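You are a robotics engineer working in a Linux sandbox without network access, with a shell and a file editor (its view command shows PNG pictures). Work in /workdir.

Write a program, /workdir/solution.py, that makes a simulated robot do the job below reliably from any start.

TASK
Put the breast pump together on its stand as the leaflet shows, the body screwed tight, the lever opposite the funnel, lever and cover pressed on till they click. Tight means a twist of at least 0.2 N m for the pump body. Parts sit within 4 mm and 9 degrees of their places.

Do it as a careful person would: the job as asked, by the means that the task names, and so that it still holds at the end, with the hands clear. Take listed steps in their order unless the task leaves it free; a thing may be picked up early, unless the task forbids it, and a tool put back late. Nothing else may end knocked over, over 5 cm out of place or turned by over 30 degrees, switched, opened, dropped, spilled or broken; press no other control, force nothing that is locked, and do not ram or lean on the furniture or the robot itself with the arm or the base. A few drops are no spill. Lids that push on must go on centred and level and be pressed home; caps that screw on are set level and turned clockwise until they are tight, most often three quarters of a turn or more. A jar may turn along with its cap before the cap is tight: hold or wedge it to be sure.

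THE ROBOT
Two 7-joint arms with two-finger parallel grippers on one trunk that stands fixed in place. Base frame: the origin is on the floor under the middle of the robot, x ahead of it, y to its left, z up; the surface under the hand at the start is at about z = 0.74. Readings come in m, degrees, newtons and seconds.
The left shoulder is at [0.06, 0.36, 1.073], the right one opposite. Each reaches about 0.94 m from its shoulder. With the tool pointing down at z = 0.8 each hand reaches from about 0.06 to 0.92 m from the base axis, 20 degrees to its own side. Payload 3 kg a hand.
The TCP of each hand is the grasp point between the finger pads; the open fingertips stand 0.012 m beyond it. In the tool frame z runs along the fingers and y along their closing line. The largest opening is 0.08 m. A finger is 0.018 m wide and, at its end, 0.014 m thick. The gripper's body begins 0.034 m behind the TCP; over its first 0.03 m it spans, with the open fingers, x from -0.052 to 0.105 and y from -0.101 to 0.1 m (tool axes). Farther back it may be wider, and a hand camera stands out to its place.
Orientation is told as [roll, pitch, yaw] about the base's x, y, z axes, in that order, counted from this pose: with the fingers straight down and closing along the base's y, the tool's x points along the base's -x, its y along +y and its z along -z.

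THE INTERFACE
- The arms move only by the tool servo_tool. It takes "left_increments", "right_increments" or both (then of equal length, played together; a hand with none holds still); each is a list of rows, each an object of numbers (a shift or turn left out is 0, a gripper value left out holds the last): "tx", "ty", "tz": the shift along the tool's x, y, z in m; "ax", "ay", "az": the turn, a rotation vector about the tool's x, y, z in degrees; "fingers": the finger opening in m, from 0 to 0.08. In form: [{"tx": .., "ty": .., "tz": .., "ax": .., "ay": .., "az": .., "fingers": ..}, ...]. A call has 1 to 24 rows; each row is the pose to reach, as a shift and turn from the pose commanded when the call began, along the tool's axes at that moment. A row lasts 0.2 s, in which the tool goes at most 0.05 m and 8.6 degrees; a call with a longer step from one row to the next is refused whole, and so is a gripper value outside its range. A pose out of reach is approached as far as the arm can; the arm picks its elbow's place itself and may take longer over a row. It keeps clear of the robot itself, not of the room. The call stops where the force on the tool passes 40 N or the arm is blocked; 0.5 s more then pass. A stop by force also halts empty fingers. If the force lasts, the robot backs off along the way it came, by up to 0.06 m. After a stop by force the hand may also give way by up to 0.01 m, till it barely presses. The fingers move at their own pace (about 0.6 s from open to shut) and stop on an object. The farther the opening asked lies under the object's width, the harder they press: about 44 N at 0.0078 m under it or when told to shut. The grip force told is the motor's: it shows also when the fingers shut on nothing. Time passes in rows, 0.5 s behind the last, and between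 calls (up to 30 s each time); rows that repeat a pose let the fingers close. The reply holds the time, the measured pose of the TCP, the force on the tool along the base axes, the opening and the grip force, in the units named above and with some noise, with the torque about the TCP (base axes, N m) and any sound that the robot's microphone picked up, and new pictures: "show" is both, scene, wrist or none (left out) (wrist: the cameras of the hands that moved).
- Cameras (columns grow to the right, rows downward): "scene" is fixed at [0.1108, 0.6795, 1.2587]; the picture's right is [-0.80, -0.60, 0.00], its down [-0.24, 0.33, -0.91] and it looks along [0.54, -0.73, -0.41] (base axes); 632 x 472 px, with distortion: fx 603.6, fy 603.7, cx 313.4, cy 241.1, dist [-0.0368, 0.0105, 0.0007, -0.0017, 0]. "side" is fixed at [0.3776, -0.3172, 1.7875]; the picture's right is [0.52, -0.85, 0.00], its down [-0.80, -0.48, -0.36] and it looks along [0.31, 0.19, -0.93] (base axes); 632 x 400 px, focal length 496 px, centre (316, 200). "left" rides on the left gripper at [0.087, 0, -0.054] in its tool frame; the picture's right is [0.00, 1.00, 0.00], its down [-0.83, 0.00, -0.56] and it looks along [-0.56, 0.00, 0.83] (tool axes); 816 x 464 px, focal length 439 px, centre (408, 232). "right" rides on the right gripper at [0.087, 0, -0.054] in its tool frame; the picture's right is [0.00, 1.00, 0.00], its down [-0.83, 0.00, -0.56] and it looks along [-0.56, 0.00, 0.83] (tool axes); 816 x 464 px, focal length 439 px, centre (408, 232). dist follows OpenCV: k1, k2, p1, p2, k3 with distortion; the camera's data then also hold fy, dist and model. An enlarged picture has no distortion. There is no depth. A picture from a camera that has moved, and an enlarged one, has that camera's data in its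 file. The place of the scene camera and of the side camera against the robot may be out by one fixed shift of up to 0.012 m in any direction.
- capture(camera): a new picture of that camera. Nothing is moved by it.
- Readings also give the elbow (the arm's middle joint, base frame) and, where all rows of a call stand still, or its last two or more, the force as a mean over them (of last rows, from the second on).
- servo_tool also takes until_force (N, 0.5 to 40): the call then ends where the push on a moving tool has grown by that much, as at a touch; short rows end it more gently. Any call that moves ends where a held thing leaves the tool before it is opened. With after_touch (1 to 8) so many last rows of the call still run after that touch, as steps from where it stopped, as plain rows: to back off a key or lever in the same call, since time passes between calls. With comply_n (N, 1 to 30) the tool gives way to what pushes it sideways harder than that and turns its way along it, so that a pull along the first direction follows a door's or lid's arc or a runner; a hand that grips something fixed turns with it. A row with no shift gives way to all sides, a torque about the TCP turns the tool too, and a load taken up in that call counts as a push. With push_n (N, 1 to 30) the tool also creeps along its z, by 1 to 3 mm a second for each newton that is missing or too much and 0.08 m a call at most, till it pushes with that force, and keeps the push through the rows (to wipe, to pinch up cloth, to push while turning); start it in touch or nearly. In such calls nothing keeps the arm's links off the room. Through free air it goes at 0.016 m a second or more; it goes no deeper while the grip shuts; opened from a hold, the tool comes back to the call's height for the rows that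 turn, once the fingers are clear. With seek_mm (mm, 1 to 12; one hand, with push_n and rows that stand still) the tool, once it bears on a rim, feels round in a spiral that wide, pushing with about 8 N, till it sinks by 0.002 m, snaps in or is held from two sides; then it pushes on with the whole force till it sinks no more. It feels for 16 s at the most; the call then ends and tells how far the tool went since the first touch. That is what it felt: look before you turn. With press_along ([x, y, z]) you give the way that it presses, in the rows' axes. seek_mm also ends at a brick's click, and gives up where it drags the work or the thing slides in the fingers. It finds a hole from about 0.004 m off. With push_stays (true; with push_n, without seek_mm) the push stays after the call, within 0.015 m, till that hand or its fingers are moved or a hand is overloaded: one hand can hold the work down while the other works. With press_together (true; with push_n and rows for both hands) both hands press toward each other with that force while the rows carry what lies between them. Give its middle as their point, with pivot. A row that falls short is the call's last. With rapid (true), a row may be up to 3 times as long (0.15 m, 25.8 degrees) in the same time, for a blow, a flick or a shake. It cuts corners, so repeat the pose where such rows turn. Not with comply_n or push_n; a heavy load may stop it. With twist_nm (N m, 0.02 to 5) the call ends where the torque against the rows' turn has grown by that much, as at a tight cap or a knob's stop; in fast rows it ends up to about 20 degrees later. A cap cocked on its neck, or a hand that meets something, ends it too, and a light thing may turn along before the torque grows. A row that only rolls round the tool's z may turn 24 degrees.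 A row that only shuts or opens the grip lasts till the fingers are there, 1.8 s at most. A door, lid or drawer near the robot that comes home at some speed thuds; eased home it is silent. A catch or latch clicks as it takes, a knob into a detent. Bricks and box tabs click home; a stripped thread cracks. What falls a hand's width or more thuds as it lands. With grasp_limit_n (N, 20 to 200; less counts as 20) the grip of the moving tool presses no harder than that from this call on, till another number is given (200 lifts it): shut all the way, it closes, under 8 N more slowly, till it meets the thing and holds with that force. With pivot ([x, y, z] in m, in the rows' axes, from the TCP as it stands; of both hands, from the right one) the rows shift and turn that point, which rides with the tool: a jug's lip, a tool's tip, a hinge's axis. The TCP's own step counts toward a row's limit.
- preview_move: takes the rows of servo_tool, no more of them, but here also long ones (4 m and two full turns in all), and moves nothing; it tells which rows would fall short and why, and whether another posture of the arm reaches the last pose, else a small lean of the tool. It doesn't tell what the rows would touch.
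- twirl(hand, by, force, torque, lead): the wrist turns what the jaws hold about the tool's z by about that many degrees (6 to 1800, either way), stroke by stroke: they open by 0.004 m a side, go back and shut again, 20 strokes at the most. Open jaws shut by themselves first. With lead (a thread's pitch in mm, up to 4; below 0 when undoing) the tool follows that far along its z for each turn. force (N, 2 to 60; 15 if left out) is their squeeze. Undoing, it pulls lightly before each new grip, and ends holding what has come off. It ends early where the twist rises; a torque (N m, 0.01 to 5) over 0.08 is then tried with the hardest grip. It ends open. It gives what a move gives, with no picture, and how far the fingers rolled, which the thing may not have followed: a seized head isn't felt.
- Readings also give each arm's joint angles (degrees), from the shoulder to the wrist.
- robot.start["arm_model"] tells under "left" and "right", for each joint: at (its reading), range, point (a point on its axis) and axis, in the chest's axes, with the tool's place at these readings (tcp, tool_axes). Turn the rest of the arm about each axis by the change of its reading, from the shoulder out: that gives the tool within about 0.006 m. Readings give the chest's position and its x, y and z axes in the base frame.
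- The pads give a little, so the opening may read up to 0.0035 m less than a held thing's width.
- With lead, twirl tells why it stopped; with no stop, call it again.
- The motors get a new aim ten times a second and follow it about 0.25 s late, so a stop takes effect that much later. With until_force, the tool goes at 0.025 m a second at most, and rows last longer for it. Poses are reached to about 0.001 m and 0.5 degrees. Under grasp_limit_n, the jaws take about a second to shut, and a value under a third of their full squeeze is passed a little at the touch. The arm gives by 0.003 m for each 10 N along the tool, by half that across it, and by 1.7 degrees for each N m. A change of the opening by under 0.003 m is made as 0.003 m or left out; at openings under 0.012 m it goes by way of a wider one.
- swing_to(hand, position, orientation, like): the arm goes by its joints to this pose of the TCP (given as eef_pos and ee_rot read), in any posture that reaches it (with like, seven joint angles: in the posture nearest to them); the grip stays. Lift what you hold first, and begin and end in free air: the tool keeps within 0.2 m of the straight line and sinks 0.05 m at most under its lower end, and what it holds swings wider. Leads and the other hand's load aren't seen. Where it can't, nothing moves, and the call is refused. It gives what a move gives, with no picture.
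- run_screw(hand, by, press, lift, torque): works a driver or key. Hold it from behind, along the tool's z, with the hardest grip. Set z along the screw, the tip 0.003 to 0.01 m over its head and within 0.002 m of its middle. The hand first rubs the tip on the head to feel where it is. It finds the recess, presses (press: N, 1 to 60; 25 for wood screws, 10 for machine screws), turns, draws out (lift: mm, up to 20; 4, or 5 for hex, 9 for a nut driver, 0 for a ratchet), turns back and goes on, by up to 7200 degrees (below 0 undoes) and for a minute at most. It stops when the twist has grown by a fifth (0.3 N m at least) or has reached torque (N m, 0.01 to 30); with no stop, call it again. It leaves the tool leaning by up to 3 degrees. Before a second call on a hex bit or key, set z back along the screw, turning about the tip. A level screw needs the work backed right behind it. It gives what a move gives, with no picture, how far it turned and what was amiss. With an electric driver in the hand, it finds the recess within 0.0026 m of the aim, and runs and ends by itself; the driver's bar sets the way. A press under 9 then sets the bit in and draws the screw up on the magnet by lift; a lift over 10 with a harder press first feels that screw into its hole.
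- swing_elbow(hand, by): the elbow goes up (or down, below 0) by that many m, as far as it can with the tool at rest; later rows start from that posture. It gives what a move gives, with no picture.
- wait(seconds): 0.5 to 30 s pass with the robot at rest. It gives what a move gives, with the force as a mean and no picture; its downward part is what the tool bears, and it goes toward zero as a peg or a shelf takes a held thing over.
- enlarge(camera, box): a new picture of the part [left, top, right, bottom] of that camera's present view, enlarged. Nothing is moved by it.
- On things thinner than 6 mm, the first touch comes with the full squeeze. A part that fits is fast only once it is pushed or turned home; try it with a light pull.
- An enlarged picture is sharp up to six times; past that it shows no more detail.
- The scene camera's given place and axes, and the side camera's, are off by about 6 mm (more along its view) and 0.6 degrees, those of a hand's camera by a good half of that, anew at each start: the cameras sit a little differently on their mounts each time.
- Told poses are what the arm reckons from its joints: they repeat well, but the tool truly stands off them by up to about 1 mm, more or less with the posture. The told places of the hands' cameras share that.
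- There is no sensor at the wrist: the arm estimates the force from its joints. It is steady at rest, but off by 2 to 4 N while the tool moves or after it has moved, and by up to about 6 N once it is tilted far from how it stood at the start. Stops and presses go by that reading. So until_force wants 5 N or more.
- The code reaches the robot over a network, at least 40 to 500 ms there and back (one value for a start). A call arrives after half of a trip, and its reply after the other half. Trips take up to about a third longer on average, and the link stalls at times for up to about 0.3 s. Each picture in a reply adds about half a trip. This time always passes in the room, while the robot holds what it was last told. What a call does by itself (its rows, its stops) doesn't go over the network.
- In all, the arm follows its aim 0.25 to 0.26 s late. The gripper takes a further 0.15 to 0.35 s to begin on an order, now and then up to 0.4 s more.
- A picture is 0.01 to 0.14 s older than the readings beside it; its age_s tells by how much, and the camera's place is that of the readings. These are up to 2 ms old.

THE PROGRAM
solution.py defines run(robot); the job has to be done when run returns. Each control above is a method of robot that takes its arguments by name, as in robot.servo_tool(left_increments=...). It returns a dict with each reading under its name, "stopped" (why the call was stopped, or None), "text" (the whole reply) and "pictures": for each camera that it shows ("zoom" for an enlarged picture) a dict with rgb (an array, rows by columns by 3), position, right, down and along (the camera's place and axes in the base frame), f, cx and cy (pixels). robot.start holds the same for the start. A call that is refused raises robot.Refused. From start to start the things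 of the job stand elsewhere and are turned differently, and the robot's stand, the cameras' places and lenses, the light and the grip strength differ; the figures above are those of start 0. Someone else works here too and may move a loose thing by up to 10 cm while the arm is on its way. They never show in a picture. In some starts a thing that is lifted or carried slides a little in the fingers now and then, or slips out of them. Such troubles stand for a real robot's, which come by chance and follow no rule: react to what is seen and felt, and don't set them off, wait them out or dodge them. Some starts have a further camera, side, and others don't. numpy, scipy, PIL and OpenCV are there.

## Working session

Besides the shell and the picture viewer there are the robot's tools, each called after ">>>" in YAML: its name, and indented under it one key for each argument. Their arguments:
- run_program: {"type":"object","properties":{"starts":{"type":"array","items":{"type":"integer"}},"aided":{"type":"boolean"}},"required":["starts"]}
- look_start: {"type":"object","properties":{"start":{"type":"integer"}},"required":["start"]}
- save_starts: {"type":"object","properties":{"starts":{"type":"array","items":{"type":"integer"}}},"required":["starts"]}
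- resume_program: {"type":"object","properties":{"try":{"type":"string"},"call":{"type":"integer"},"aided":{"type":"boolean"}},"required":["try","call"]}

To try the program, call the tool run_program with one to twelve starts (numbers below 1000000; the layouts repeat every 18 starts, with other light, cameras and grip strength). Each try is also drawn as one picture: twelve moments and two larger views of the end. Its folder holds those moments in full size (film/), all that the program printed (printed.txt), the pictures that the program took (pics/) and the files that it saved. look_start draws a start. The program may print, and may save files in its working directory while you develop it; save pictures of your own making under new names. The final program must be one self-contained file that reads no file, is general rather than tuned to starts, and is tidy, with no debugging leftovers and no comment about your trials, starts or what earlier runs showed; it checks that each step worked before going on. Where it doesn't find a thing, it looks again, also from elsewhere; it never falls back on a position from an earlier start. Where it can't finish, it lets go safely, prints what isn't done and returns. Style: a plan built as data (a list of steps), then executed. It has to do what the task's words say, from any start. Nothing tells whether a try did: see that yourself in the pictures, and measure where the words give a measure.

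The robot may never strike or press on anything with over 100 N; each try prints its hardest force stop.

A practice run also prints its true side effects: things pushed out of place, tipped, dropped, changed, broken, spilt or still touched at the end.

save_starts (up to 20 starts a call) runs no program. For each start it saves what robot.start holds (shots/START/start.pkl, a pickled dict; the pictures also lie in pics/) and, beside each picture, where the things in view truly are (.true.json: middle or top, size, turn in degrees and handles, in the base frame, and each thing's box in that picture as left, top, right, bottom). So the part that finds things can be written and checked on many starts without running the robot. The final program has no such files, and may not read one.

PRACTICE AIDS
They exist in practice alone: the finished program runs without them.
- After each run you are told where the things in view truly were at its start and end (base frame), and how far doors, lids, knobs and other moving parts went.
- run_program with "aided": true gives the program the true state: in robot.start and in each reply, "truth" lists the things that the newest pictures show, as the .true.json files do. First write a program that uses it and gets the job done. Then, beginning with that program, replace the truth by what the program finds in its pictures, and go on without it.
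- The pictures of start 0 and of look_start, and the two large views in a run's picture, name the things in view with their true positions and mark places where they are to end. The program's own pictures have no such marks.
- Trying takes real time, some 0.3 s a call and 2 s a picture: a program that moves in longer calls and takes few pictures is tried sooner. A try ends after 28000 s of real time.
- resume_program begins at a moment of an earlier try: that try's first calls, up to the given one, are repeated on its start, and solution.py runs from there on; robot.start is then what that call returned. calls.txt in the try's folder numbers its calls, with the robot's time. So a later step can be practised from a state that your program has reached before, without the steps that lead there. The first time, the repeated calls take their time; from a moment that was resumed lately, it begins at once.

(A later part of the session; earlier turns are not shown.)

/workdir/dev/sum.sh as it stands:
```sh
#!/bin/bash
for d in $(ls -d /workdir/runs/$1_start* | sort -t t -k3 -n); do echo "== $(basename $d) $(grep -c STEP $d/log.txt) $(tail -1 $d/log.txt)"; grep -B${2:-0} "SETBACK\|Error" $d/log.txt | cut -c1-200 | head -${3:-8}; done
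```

>>> run_program:
  starts: [110,111,112,114,115,116,121,122,125,126,127,135]

```text
start 110: the program ran to its end; ended at 913 s after 600 calls; force stops 0; side effects: none; picture: runs/050_start110/film.png
truly, at the start (base frame, m): pump stand middle [0.492, 0.101, 0.763], turned 111.0 degrees; collecting bottle middle [0.644, 0.15, 0.787], turned 149.0 degrees; pump valve middle [0.728, 0.253, 0.752], turned -12.0 degrees; pump diaphragm middle [0.499, -0.082, 0.752], turned 104.0 degrees; pump stem middle [0.584, -0.123, 0.763], turned -49.0 degrees; pump funnel middle [0.42, 0.238, 0.769], turned 3.0 degrees; funnel cushion middle [0.709, 0.364, 0.762], turned 21.0 degrees; pump body middle [0.504, 0.385, 0.76], turned -93.0 degrees; pump lever middle [0.729, -0.025, 0.761], turned 77.0 degrees; funnel cover middle [0.774, 0.116, 0.752], turned 98.0 degrees; funnel block middle [0.61, 0.325, 0.751], turned -90.0 degrees; lever post middle [0.69, -0.22, 0.787], turned -90.0 degrees
truly, at the end (base frame, m): pump stand middle [0.492, 0.101, 0.763], turned 111.0 degrees; collecting bottle middle [0.491, 0.101, 0.799], turned 121.0 degrees; pump valve middle [0.491, 0.102, 0.846], turned -64.0 degrees; pump diaphragm middle [0.492, 0.101, 0.909], turned 94.0 degrees; pump stem middle [0.492, 0.102, 0.924], turned -12.0 degrees; pump funnel middle [0.538, 0.142, 0.909], turned 10.0 degrees; funnel cushion middle [0.543, 0.145, 0.913], turned 7.0 degrees; pump body middle [0.505, 0.113, 0.873], turned -139.0 degrees; pump lever middle [0.476, 0.087, 0.878], turned -139.0 degrees; funnel cover middle [0.559, 0.16, 0.932], turned 91.0 degrees; funnel block middle [0.61, 0.325, 0.751], turned -90.0 degrees
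Setback: the stem isn't where it was
The pump is put together.

start 111: the program ran to its end; ended at 859 s after 578 calls; force stops 0; side effects: none; picture: runs/050_start111/film.png
truly, at the start (base frame, m): pump stand middle [0.714, 0.13, 0.763], turned 4.0 degrees; collecting bottle middle [0.75, -0.027, 0.787], turned 36.0 degrees; pump valve middle [0.548, 0.036, 0.752], turned 42.0 degrees; pump diaphragm middle [0.845, 0.08, 0.752], turned -118.0 degrees; pump stem middle [0.832, -0.061, 0.763], turned 165.0 degrees; pump funnel middle [0.581, 0.276, 0.769], turned 79.0 degrees; funnel cushion middle [0.555, 0.159, 0.762], turned -86.0 degrees; pump body middle [0.784, 0.286, 0.76], turned 146.0 degrees; pump lever middle [0.759, -0.154, 0.761], turned 80.0 degrees; funnel cover middle [0.815, 0.458, 0.752], turned -52.0 degrees; lever post middle [0.747, -0.243, 0.787], turned -85.0 degrees; funnel block middle [0.66, 0.325, 0.751], turned -90.0 degrees
truly, at the end (base frame, m): pump stand middle [0.533, -0.131, 0.763], turned -26.0 degrees; collecting bottle middle [0.533, -0.13, 0.799], turned -159.0 degrees; pump valve middle [0.533, -0.129, 0.846], turned 179.0 degrees; pump diaphragm middle [0.533, -0.129, 0.909], turned -178.0 degrees; pump stem middle [0.532, -0.13, 0.924], turned -125.0 degrees; pump funnel middle [0.472, -0.14, 0.909], turned -46.0 degrees; funnel cushion middle [0.466, -0.141, 0.913], turned 148.0 degrees; pump body middle [0.515, -0.133, 0.873], turned 10.0 degrees; pump lever middle [0.553, -0.126, 0.878], turned 9.0 degrees; funnel cover middle [0.445, -0.144, 0.932], turned -178.0 degrees
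The pump is put together.

start 112: the program ran to its end; ended at 946 s after 643 calls; force stops 0; side effects: none; picture: runs/050_start112/film.png
truly, at the start (base frame, m): pump stand middle [0.7, 0.1, 0.763], turned -90.0 degrees; collecting bottle middle [0.804, -0.067, 0.787], turned -112.0 degrees; pump valve middle [0.598, 0.014, 0.752], turned -170.0 degrees; pump diaphragm middle [0.693, -0.047, 0.752], turned -139.0 degrees; pump stem middle [0.521, -0.101, 0.763], turned -27.0 degrees; pump funnel middle [0.512, 0.175, 0.769], turned 134.0 degrees; funnel cushion middle [0.825, 0.099, 0.762], turned 129.0 degrees; pump body middle [0.812, 0.291, 0.76], turned -10.0 degrees; pump lever middle [0.49, -0.001, 0.761], turned -116.0 degrees; funnel cover middle [0.811, 0.413, 0.752], turned 78.0 degrees; funnel block middle [0.66, 0.325, 0.751], turned -90.0 degrees; lever post middle [0.74, -0.22, 0.787], turned -90.0 degrees
truly, at the end (base frame, m): pump stand middle [0.61, 0.121, 0.763], turned -112.0 degrees; collecting bottle middle [0.61, 0.121, 0.799], turned 140.0 degrees; pump valve middle [0.61, 0.121, 0.846], turned 37.0 degrees; pump diaphragm middle [0.61, 0.122, 0.909], turned -129.0 degrees; pump stem middle [0.61, 0.121, 0.924], turned 7.0 degrees; pump funnel middle [0.55, 0.101, 0.909], turned -71.0 degrees; funnel cushion middle [0.544, 0.099, 0.912], turned -26.0 degrees; pump body middle [0.592, 0.115, 0.873], turned 19.0 degrees; pump lever middle [0.629, 0.128, 0.878], turned 18.0 degrees; funnel cover middle [0.523, 0.092, 0.931], turned -55.0 degrees
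Setback: the funnel has slipped out of the fingers
The pump is put together.

start 114: the program ran to its end; ended at 801 s after 564 calls; force stops 0; side effects: none; picture: runs/050_start114/film.png
truly, at the start (base frame, m): pump stand middle [0.729, 0.176, 0.763], turned 59.0 degrees; collecting bottle middle [0.546, 0.054, 0.787], turned -53.0 degrees; pump valve middle [0.552, 0.175, 0.752], turned 171.0 degrees; pump diaphragm middle [0.666, 0.055, 0.752], turned 10.0 degrees; pump stem middle [0.771, 0.004, 0.763], turned -156.0 degrees; pump funnel middle [0.653, 0.539, 0.769], turned 141.0 degrees; funnel cushion middle [0.547, 0.243, 0.762], turned -174.0 degrees; pump body middle [0.709, 0.32, 0.78], turned -76.0 degrees; pump lever middle [0.723, -0.178, 0.76], turned 54.0 degrees; funnel cover middle [0.711, 0.433, 0.752], turned -4.0 degrees; funnel block middle [0.61, 0.375, 0.751], turned -90.0 degrees; lever post middle [0.67, -0.232, 0.787], turned -63.0 degrees
truly, at the end (base frame, m): pump stand middle [0.5, -0.12, 0.763], turned 5.0 degrees; collecting bottle middle [0.5, -0.12, 0.799], turned 97.0 degrees; pump valve middle [0.501, -0.12, 0.846], turned -47.0 degrees; pump diaphragm middle [0.501, -0.12, 0.909], turned -9.0 degrees; pump stem middle [0.501, -0.12, 0.924], turned 157.0 degrees; pump funnel middle [0.438, -0.128, 0.909], turned 8.0 degrees; funnel cushion middle [0.432, -0.129, 0.912], turned 98.0 degrees; pump body middle [0.482, -0.122, 0.873], turned 8.0 degrees; pump lever middle [0.521, -0.117, 0.878], turned 8.0 degrees; funnel cover middle [0.41, -0.132, 0.931], turned -120.0 degrees; funnel block middle [0.61, 0.375, 0.751], turned -90.0 degrees
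The pump is put together.

start 115: the program ran to its end; ended at 1019 s after 624 calls; force stops 0; side effects: none; picture: runs/050_start115/film.png
truly, at the start (base frame, m): pump stand middle [0.59, 0.153, 0.763], turned 79.0 degrees; collecting bottle middle [0.454, 0.072, 0.787], turned 113.0 degrees; pump valve middle [0.376, 0.002, 0.752], turned 85.0 degrees; pump diaphragm middle [0.81, 0.036, 0.752], turned 97.0 degrees; pump stem middle [0.549, 0.026, 0.763], turned 58.0 degrees; pump funnel middle [0.58, 0.532, 0.769], turned 71.0 degrees; funnel cushion middle [0.762, 0.284, 0.762], turned -63.0 degrees; pump body middle [0.775, 0.191, 0.76], turned -99.0 degrees; pump lever middle [0.805, -0.165, 0.761], turned 109.0 degrees; funnel cover middle [0.704, 0.427, 0.752], turned 28.0 degrees; lever post middle [0.69, -0.17, 0.787], turned -90.0 degrees; funnel block middle [0.61, 0.375, 0.751], turned -90.0 degrees
truly, at the end (base frame, m): pump stand middle [0.503, -0.13, 0.763], turned 71.0 degrees; collecting bottle middle [0.504, -0.13, 0.799], turned -141.0 degrees; pump valve middle [0.504, -0.13, 0.846], turned -128.0 degrees; pump diaphragm middle [0.503, -0.13, 0.909], turned 46.0 degrees; pump stem middle [0.502, -0.13, 0.924], turned 40.0 degrees; pump funnel middle [0.442, -0.14, 0.909], turned -66.0 degrees; funnel cushion middle [0.436, -0.141, 0.913], turned 162.0 degrees; pump body middle [0.486, -0.133, 0.873], turned 9.0 degrees; pump lever middle [0.524, -0.127, 0.878], turned 10.0 degrees; funnel cover middle [0.415, -0.145, 0.932], turned -85.0 degrees; funnel block middle [0.61, 0.375, 0.751], turned -90.0 degrees
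Setback: the right hand didn't get hold of a part
The pump is put together.

start 116: the program ran to its end; ended at 1058 s after 671 calls; force stops 0; side effects: none; picture: runs/050_start116/film.png
truly, at the start (base frame, m): pump stand middle [0.485, 0.046, 0.763], turned -122.0 degrees; collecting bottle middle [0.752, 0.029, 0.787], turned 60.0 degrees; pump valve middle [0.599, -0.154, 0.752], turned 116.0 degrees; pump diaphragm middle [0.659, -0.064, 0.752], turned 172.0 degrees; pump stem middle [0.798, -0.094, 0.763], turned 21.0 degrees; pump funnel middle [0.465, 0.242, 0.769], turned -68.0 degrees; funnel cushion middle [0.768, 0.406, 0.762], turned -160.0 degrees; pump body middle [0.741, 0.282, 0.76], turned 96.0 degrees; pump lever middle [0.754, -0.304, 0.761], turned 155.0 degrees; funnel cover middle [0.644, 0.135, 0.752], turned 179.0 degrees; funnel block middle [0.61, 0.325, 0.751], turned -90.0 degrees; lever post middle [0.69, -0.22, 0.787], turned -90.0 degrees
truly, at the end (base frame, m): pump stand middle [0.485, 0.046, 0.763], turned -122.0 degrees; collecting bottle middle [0.486, 0.047, 0.799], turned 85.0 degrees; pump valve middle [0.485, 0.047, 0.846], turned 108.0 degrees; pump diaphragm middle [0.485, 0.048, 0.909], turned -152.0 degrees; pump stem middle [0.485, 0.048, 0.924], turned 68.0 degrees; pump funnel middle [0.521, 0.098, 0.909], turned -37.0 degrees; funnel cushion middle [0.525, 0.103, 0.913], turned -168.0 degrees; pump body middle [0.496, 0.062, 0.873], turned -125.0 degrees; pump lever middle [0.474, 0.03, 0.878], turned -125.0 degrees; funnel cover middle [0.537, 0.121, 0.931], turned -92.0 degrees; funnel block middle [0.61, 0.325, 0.751], turned -90.0 degrees
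Setback: the bottle has slipped out of the fingers
Setback: the bottle has slipped out of the fingers
The pump is put together.

start 121: the program ran to its end; ended at 1249 s after 751 calls; force stops 0; side effects: none; picture: runs/050_start121/film.png
truly, at the start (base frame, m): pump stand middle [0.673, 0.063, 0.763], turned -180.0 degrees; collecting bottle middle [0.544, -0.076, 0.787], turned 177.0 degrees; pump valve middle [0.636, 0.248, 0.752], turned 60.0 degrees; pump diaphragm middle [0.585, 0.181, 0.752], turned -89.0 degrees; pump stem middle [0.525, 0.081, 0.763], turned 100.0 degrees; pump funnel middle [0.816, 0.578, 0.769], turned 112.0 degrees; funnel cushion middle [0.439, 0.194, 0.762], turned 48.0 degrees; pump body middle [0.748, 0.272, 0.76], turned -11.0 degrees; pump lever middle [0.713, -0.171, 0.76], turned 4.0 degrees; funnel cover middle [0.76, 0.474, 0.752], turned -120.0 degrees; lever post middle [0.69, -0.07, 0.787], turned -90.0 degrees; funnel block middle [0.61, 0.475, 0.751], turned -90.0 degrees
truly, at the end (base frame, m): pump stand middle [0.38, 0.0, 0.763], turned -146.0 degrees; collecting bottle middle [0.38, 0.0, 0.799], turned 162.0 degrees; pump valve middle [0.381, 0.001, 0.846], turned -40.0 degrees; pump diaphragm middle [0.381, 0.0, 0.909], turned -120.0 degrees; pump stem middle [0.38, 0.0, 0.924], turned 118.0 degrees; pump funnel middle [0.442, 0.009, 0.909], turned 80.0 degrees; funnel cushion middle [0.448, 0.009, 0.912], turned 54.0 degrees; pump body middle [0.398, 0.002, 0.873], turned -172.0 degrees; pump lever middle [0.36, -0.003, 0.878], turned -171.0 degrees; funnel cover middle [0.47, 0.012, 0.931], turned -134.0 degrees; funnel block middle [0.61, 0.475, 0.751], turned -90.0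 degrees
Setback: the stand has slipped out of the fingers
Setback: the left hand didn't get hold of a part
Setback: the stand has slipped out of the fingers
The pump is put together.

start 122: the program ran to its end; ended at 1013 s after 595 calls; force stops 0; side effects: none; picture: runs/050_start122/film.png
truly, at the start (base frame, m): pump stand middle [0.748, -0.083, 0.763], turned 104.0 degrees; collecting bottle middle [0.58, -0.013, 0.787], turned -83.0 degrees; pump valve middle [0.792, 0.046, 0.752], turned -7.0 degrees; pump diaphragm middle [0.453, 0.004, 0.752], turned 3.0 degrees; pump stem middle [0.452, -0.138, 0.763], turned -9.0 degrees; pump funnel middle [0.455, 0.379, 0.769], turned 1.0 degrees; funnel cushion middle [0.412, 0.131, 0.762], turned -56.0 degrees; pump body middle [0.617, 0.114, 0.76], turned 30.0 degrees; pump lever middle [0.881, -0.259, 0.761], turned 166.0 degrees; funnel cover middle [0.758, 0.294, 0.752], turned -48.0 degrees; funnel block middle [0.61, 0.275, 0.751], turned -90.0 degrees; lever post middle [0.69, -0.27, 0.787], turned -90.0 degrees
truly, at the end (base frame, m): pump stand middle [0.577, -0.151, 0.763], turned 97.0 degrees; collecting bottle middle [0.577, -0.152, 0.799], turned 141.0 degrees; pump valve middle [0.578, -0.152, 0.846], turned -175.0 degrees; pump diaphragm middle [0.577, -0.152, 0.909], turned -17.0 degrees; pump stem middle [0.577, -0.152, 0.924], turned -32.0 degrees; pump funnel middle [0.585, -0.09, 0.909], turned 12.0 degrees; funnel cushion middle [0.586, -0.084, 0.913], turned -2.0 degrees; pump body middle [0.58, -0.134, 0.873], turned -98.0 degrees; pump lever middle [0.575, -0.172, 0.878], turned -97.0 degrees; funnel cover middle [0.589, -0.062, 0.931], turned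 -32.0 degrees
Setback: the right arm was stopped: out of reach
The pump is put together.

start 125: the program ran to its end; ended at 852 s after 563 calls; force stops 0; side effects: none; picture: runs/050_start125/film.png
truly, at the start (base frame, m): pump stand middle [0.629, 0.116, 0.763], turned 104.0 degrees; collecting bottle middle [0.64, -0.012, 0.787], turned 143.0 degrees; pump valve middle [0.506, 0.024, 0.752], turned 88.0 degrees; pump diaphragm middle [0.766, 0.0, 0.752], turned -116.0 degrees; pump stem middle [0.614, -0.104, 0.763], turned -114.0 degrees; pump funnel middle [0.512, 0.413, 0.769], turned -135.0 degrees; funnel cushion middle [0.625, 0.231, 0.762], turned 11.0 degrees; pump body middle [0.777, 0.271, 0.76], turned -41.0 degrees; pump lever middle [0.804, -0.127, 0.761], turned -95.0 degrees; funnel cover middle [0.783, 0.432, 0.752], turned -159.0 degrees; funnel block middle [0.61, 0.375, 0.751], turned -90.0 degrees; lever post middle [0.69, -0.17, 0.787], turned -90.0 degrees; leaflet middle [0.945, 0.225, 0.873], turned -89.0 degrees
truly, at the end (base frame, m): pump stand middle [0.441, -0.128, 0.763], turned 52.0 degrees; collecting bottle middle [0.44, -0.129, 0.799], turned 147.0 degrees; pump valve middle [0.44, -0.129, 0.846], turned 93.0 degrees; pump diaphragm middle [0.44, -0.128, 0.909], turned -172.0 degrees; pump stem middle [0.44, -0.128, 0.924], turned -162.0 degrees; pump funnel middle [0.481, -0.082, 0.909], turned -173.0 degrees; funnel cushion middle [0.485, -0.077, 0.913], turned 11.0 degrees; pump body middle [0.452, -0.115, 0.873], turned -131.0 degrees; pump lever middle [0.426, -0.144, 0.878], turned -131.0 degrees; funnel cover middle [0.5, -0.061, 0.931], turned -167.0 degrees; funnel block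 middle [0.61, 0.375, 0.751], turned -90.0 degrees
The pump is put together.

start 126: the program ran to its end; ended at 996 s after 610 calls; force stops 0; side effects: none; picture: runs/050_start126/film.png
truly, at the start (base frame, m): pump stand middle [0.569, -0.15, 0.763], turned 167.0 degrees; collecting bottle middle [0.724, 0.051, 0.787], turned 54.0 degrees; pump valve middle [0.85, -0.23, 0.752], turned 178.0 degrees; pump diaphragm middle [0.608, -0.032, 0.752], turned 180.0 degrees; pump stem middle [0.672, -0.267, 0.763], turned -176.0 degrees; pump funnel middle [0.78, 0.315, 0.769], turned -69.0 degrees; funnel cushion middle [0.727, 0.204, 0.762], turned 60.0 degrees; pump body middle [0.748, -0.177, 0.76], turned -119.0 degrees; pump lever middle [0.849, -0.37, 0.761], turned -96.0 degrees; funnel cover middle [0.508, 0.129, 0.752], turned -120.0 degrees; lever post middle [0.69, -0.37, 0.787], turned -90.0 degrees; funnel block middle [0.61, 0.175, 0.751], turned -90.0 degrees
truly, at the end (base frame, m): pump stand middle [0.443, -0.04, 0.763], turned 137.0 degrees; collecting bottle middle [0.442, -0.039, 0.799], turned 5.0 degrees; pump valve middle [0.442, -0.04, 0.846], turned -109.0 degrees; pump diaphragm middle [0.443, -0.04, 0.909], turned 163.0 degrees; pump stem middle [0.443, -0.04, 0.924], turned -148.0 degrees; pump funnel middle [0.384, -0.061, 0.909], turned 172.0 degrees; funnel cushion middle [0.378, -0.063, 0.913], turned -9.0 degrees; pump body middle [0.425, -0.046, 0.873], turned 21.0 degrees; pump lever middle [0.462, -0.033, 0.878], turned 19.0 degrees; funnel cover middle [0.358, -0.071, 0.932], turned 143.0 degrees
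Setback: the right hand didn't get hold of a part
The pump is put together.

start 127: the program ran to its end; ended at 882 s after 599 calls; force stops 0; side effects: none; picture: runs/050_start127/film.png
truly, at the start (base frame, m): pump stand middle [0.657, 0.159, 0.763], turned -88.0 degrees; collecting bottle middle [0.507, 0.123, 0.787], turned -21.0 degrees; pump valve middle [0.807, 0.15, 0.752], turned 40.0 degrees; pump diaphragm middle [0.655, 0.036, 0.752], turned -60.0 degrees; pump stem middle [0.555, 0.003, 0.763], turned 177.0 degrees; pump funnel middle [0.529, 0.221, 0.769], turned -48.0 degrees; funnel cushion middle [0.419, 0.23, 0.762], turned 173.0 degrees; pump body middle [0.782, -0.023, 0.76], turned -94.0 degrees; pump lever middle [0.711, -0.214, 0.764], turned 139.0 degrees; funnel cover middle [0.75, 0.463, 0.752], turned 76.0 degrees; lever post middle [0.646, -0.173, 0.787], turned -52.0 degrees; funnel block middle [0.61, 0.375, 0.751], turned -90.0 degrees
truly, at the end (base frame, m): pump stand middle [0.41, -0.069, 0.763], turned -149.0 degrees; collecting bottle middle [0.41, -0.07, 0.799], turned 141.0 degrees; pump valve middle [0.41, -0.07, 0.846], turned 150.0 degrees; pump diaphragm middle [0.41, -0.07, 0.909], turned -65.0 degrees; pump stem middle [0.41, -0.069, 0.924], turned 172.0 degrees; pump funnel middle [0.439, -0.014, 0.909], turned -29.0 degrees; funnel cushion middle [0.442, -0.009, 0.913], turned 142.0 degrees; pump body middle [0.418, -0.054, 0.873], turned -118.0 degrees; pump lever middle [0.4, -0.088, 0.878], turned -118.0 degrees; funnel cover middle [0.452, 0.01, 0.931], turned 86.0 degrees; funnel block middle [0.61, 0.375, 0.751], turned -90.0 degrees
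Setback: the valve isn't where it was
The pump is put together.

start 135: the program ran to its end; ended at 858 s after 574 calls; force stops 0; side effects: none; picture: runs/050_start135/film.png
truly, at the start (base frame, m): pump stand middle [0.732, -0.067, 0.763], turned 179.0 degrees; collecting bottle middle [0.884, -0.283, 0.787], turned -30.0 degrees; pump valve middle [0.668, 0.099, 0.752], turned 164.0 degrees; pump diaphragm middle [0.585, 0.185, 0.752], turned -40.0 degrees; pump stem middle [0.608, 0.024, 0.763], turned -20.0 degrees; pump funnel middle [0.791, 0.317, 0.769], turned 30.0 degrees; funnel cushion middle [0.478, 0.167, 0.762], turned 96.0 degrees; pump body middle [0.938, 0.34, 0.76], turned 163.0 degrees; pump lever middle [0.588, -0.199, 0.761], turned 110.0 degrees; funnel cover middle [0.745, 0.159, 0.752], turned 175.0 degrees; funnel block middle [0.66, 0.325, 0.751], turned -90.0 degrees; lever post middle [0.74, -0.22, 0.787], turned -90.0 degrees
truly, at the end (base frame, m): pump stand middle [0.45, -0.019, 0.763], turned -144.0 degrees; collecting bottle middle [0.451, -0.019, 0.799], turned -4.0 degrees; pump valve middle [0.451, -0.019, 0.846], turned 68.0 degrees; pump diaphragm middle [0.451, -0.019, 0.909], turned -88.0 degrees; pump stem middle [0.451, -0.018, 0.924], turned 10.0 degrees; pump funnel middle [0.393, -0.042, 0.909], turned -29.0 degrees; funnel cushion middle [0.388, -0.044, 0.913], turned 10.0 degrees; pump body middle [0.434, -0.026, 0.873], turned 22.0 degrees; pump lever middle [0.47, -0.012, 0.878], turned 22.0 degrees; funnel cover middle [0.367, -0.051, 0.932], turned 104.0 degrees
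The pump is put together.
```

```bash
cd /workdir && dev/sum.sh 050 3 24
```

```text
== 050_start110 14 #600 913s END real 1.53e+03 cpu 169
#343 514s STEP insert stem 0
#343 514s fetch stem right 0.333 0.012 [-0 -0 37.5] [0 0 -1] (0.154 0.112)
#347 522s inspect 0.0162 [586 -123.9 763.7] v347.jpg
#347 522s SETBACK the stem isn't where it was
== 050_start111 13 #578 859s END real 1.39e+03 cpu 126
== 050_start112 14 #643 946s END real 1.47e+03 cpu 155
#455 657s inspect 0.734 [512.3 175 769.8] v455.jpg
#458 662s grip 55.8 55.8 [0.39 0.31 -0.1] 37.8
#460 665s TEXT servo_tool stopped in row 3 (left hand): the held thing left the tool; the commanded pose is now the measured one
#461 666s SETBACK the funnel has slipped out of the fingers
== 050_start114 13 #564 801s END real 1.35e+03 cpu 133
== 050_start115 14 #624 1019s END real 1.51e+03 cpu 148
#61 100s fetch bottle right 0.435 0.037 [0 -0 92] [-0 0 -1] (0.131 0.248)
#67 112s inspect 0.774 [454.3 73.4 786.8] v067.jpg
#70 118s grip 0 37 [-0.04 0.26 0.15] 24.5
#71 119s SETBACK the right hand didn't get hold of a part
== 050_start116 15 #671 1058s END real 1.66e+03 cpu 228
#47 78s grip 33.4 37 [-0.34 -0.14 -0.33] 31.9
#50 81s in hand 0.659 [0.07 0.54 0.92] [-0.19 0.01 0] v050.jpg
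#51 83s TEXT servo_tool heard: thud / stopped in row 5 (left hand): the held thing left the tool; the commanded pose is now the measured one
#52 84s SETBACK the bottle has slipped out of the fingers
--
#98 162s inspect 0.68 [667.2 12.1 786.8] v098.jpg
#101 168s grip 33.4 37 [0.01 0.26 -0.43] 30.8
#103 170s TEXT servo_tool stopped in row 3 (right hand): the held thing left the tool; the commanded pose is now the measured one
#104 172s SETBACK the bottle has slipped out of the fingers
== 050_start121 16 #751 1249s END real 1.8e+03 cpu 202
#44 80s inspect 0.741 [673.8 62.9 763.9] v044.jpg
#47 87s grip 63.4 64 [-0.31 0.03 0.24] 31.8
#49 90s TEXT servo_tool stopped in row 3 (left hand): the held thing left the tool; the commanded pose is now the measured one
#50 91s SETBACK the stand has slipped out of the fingers
--
#92 147s fetch stand left 0.588 0.064 [-0 0 38.5] [0 -0 -1] (0.425 0.424)
#96 174s inspect 0.743 [673.1 64.4 763.9] v096.jpg
#99 180s grip 0 64 [-0.6 -0.15 -0.29] 24.9
#100 182s SETBACK the left hand didn't get hold of a part
--
#146 268s inspect 0.731 [738.6 52.2 763.9] v146.jpg
#149 274s grip 62.9 64 [-0.37 -0.26 -0.06] 32
#151 277s TEXT servo_tool stopped in row 3 (left hand): the held thing left the tool; the commanded pose is now the measured one
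#152 279s SETBACK the stand has slipped out of the fingers
== 050_start122 14 #595 1013s END real 1.61e+03 cpu 144
#472 799s in hand 0.732 [0.36 -0.42 -0.35] [0.16 -0.22 0] v472.jpg
#474 804s brace right -14.9 0 4.79 [75.2]
#477 814s TEXT servo_tool right hand out of reach, approached as far as the arm can: row 17 (row 17: joint 7 at its end (1 is at the shoulder); short by 0.007 m and 4.0 degrees)
#477 814s SETBACK the right arm was stopped: out of reach
== 050_start125 13 #563 852s END real 1.47e+03 cpu 159
== 050_start126 14 #610 996s END real 1.56e+03 cpu 182
#322 539s fetch diaphragm right 0.692 0.043 [-0 -0 29] [0 0 -1] (0.179 0.241)
#328 550s inspect 0.815 [608.6 -31.9 752] v328.jpg
#331 557s grip 0 43 [0.12 -0.01 0.1] 27.7
#332 558s SETBACK the right hand didn't get hold of a part
== 050_start127 14 #599 882s END real 1.5e+03 cpu 180
#93 128s STEP insert valve 0
#93 128s fetch valve left 1.06 0.016 [-0 0 27] [0 0 -1] (0.247 0.469)
#97 134s inspect 0.0159 [808.5 148.4 752.4] v097.jpg
#97 134s SETBACK the valve isn't where it was
== 050_start135 13 #574 858s END real 1.46e+03 cpu 166
```

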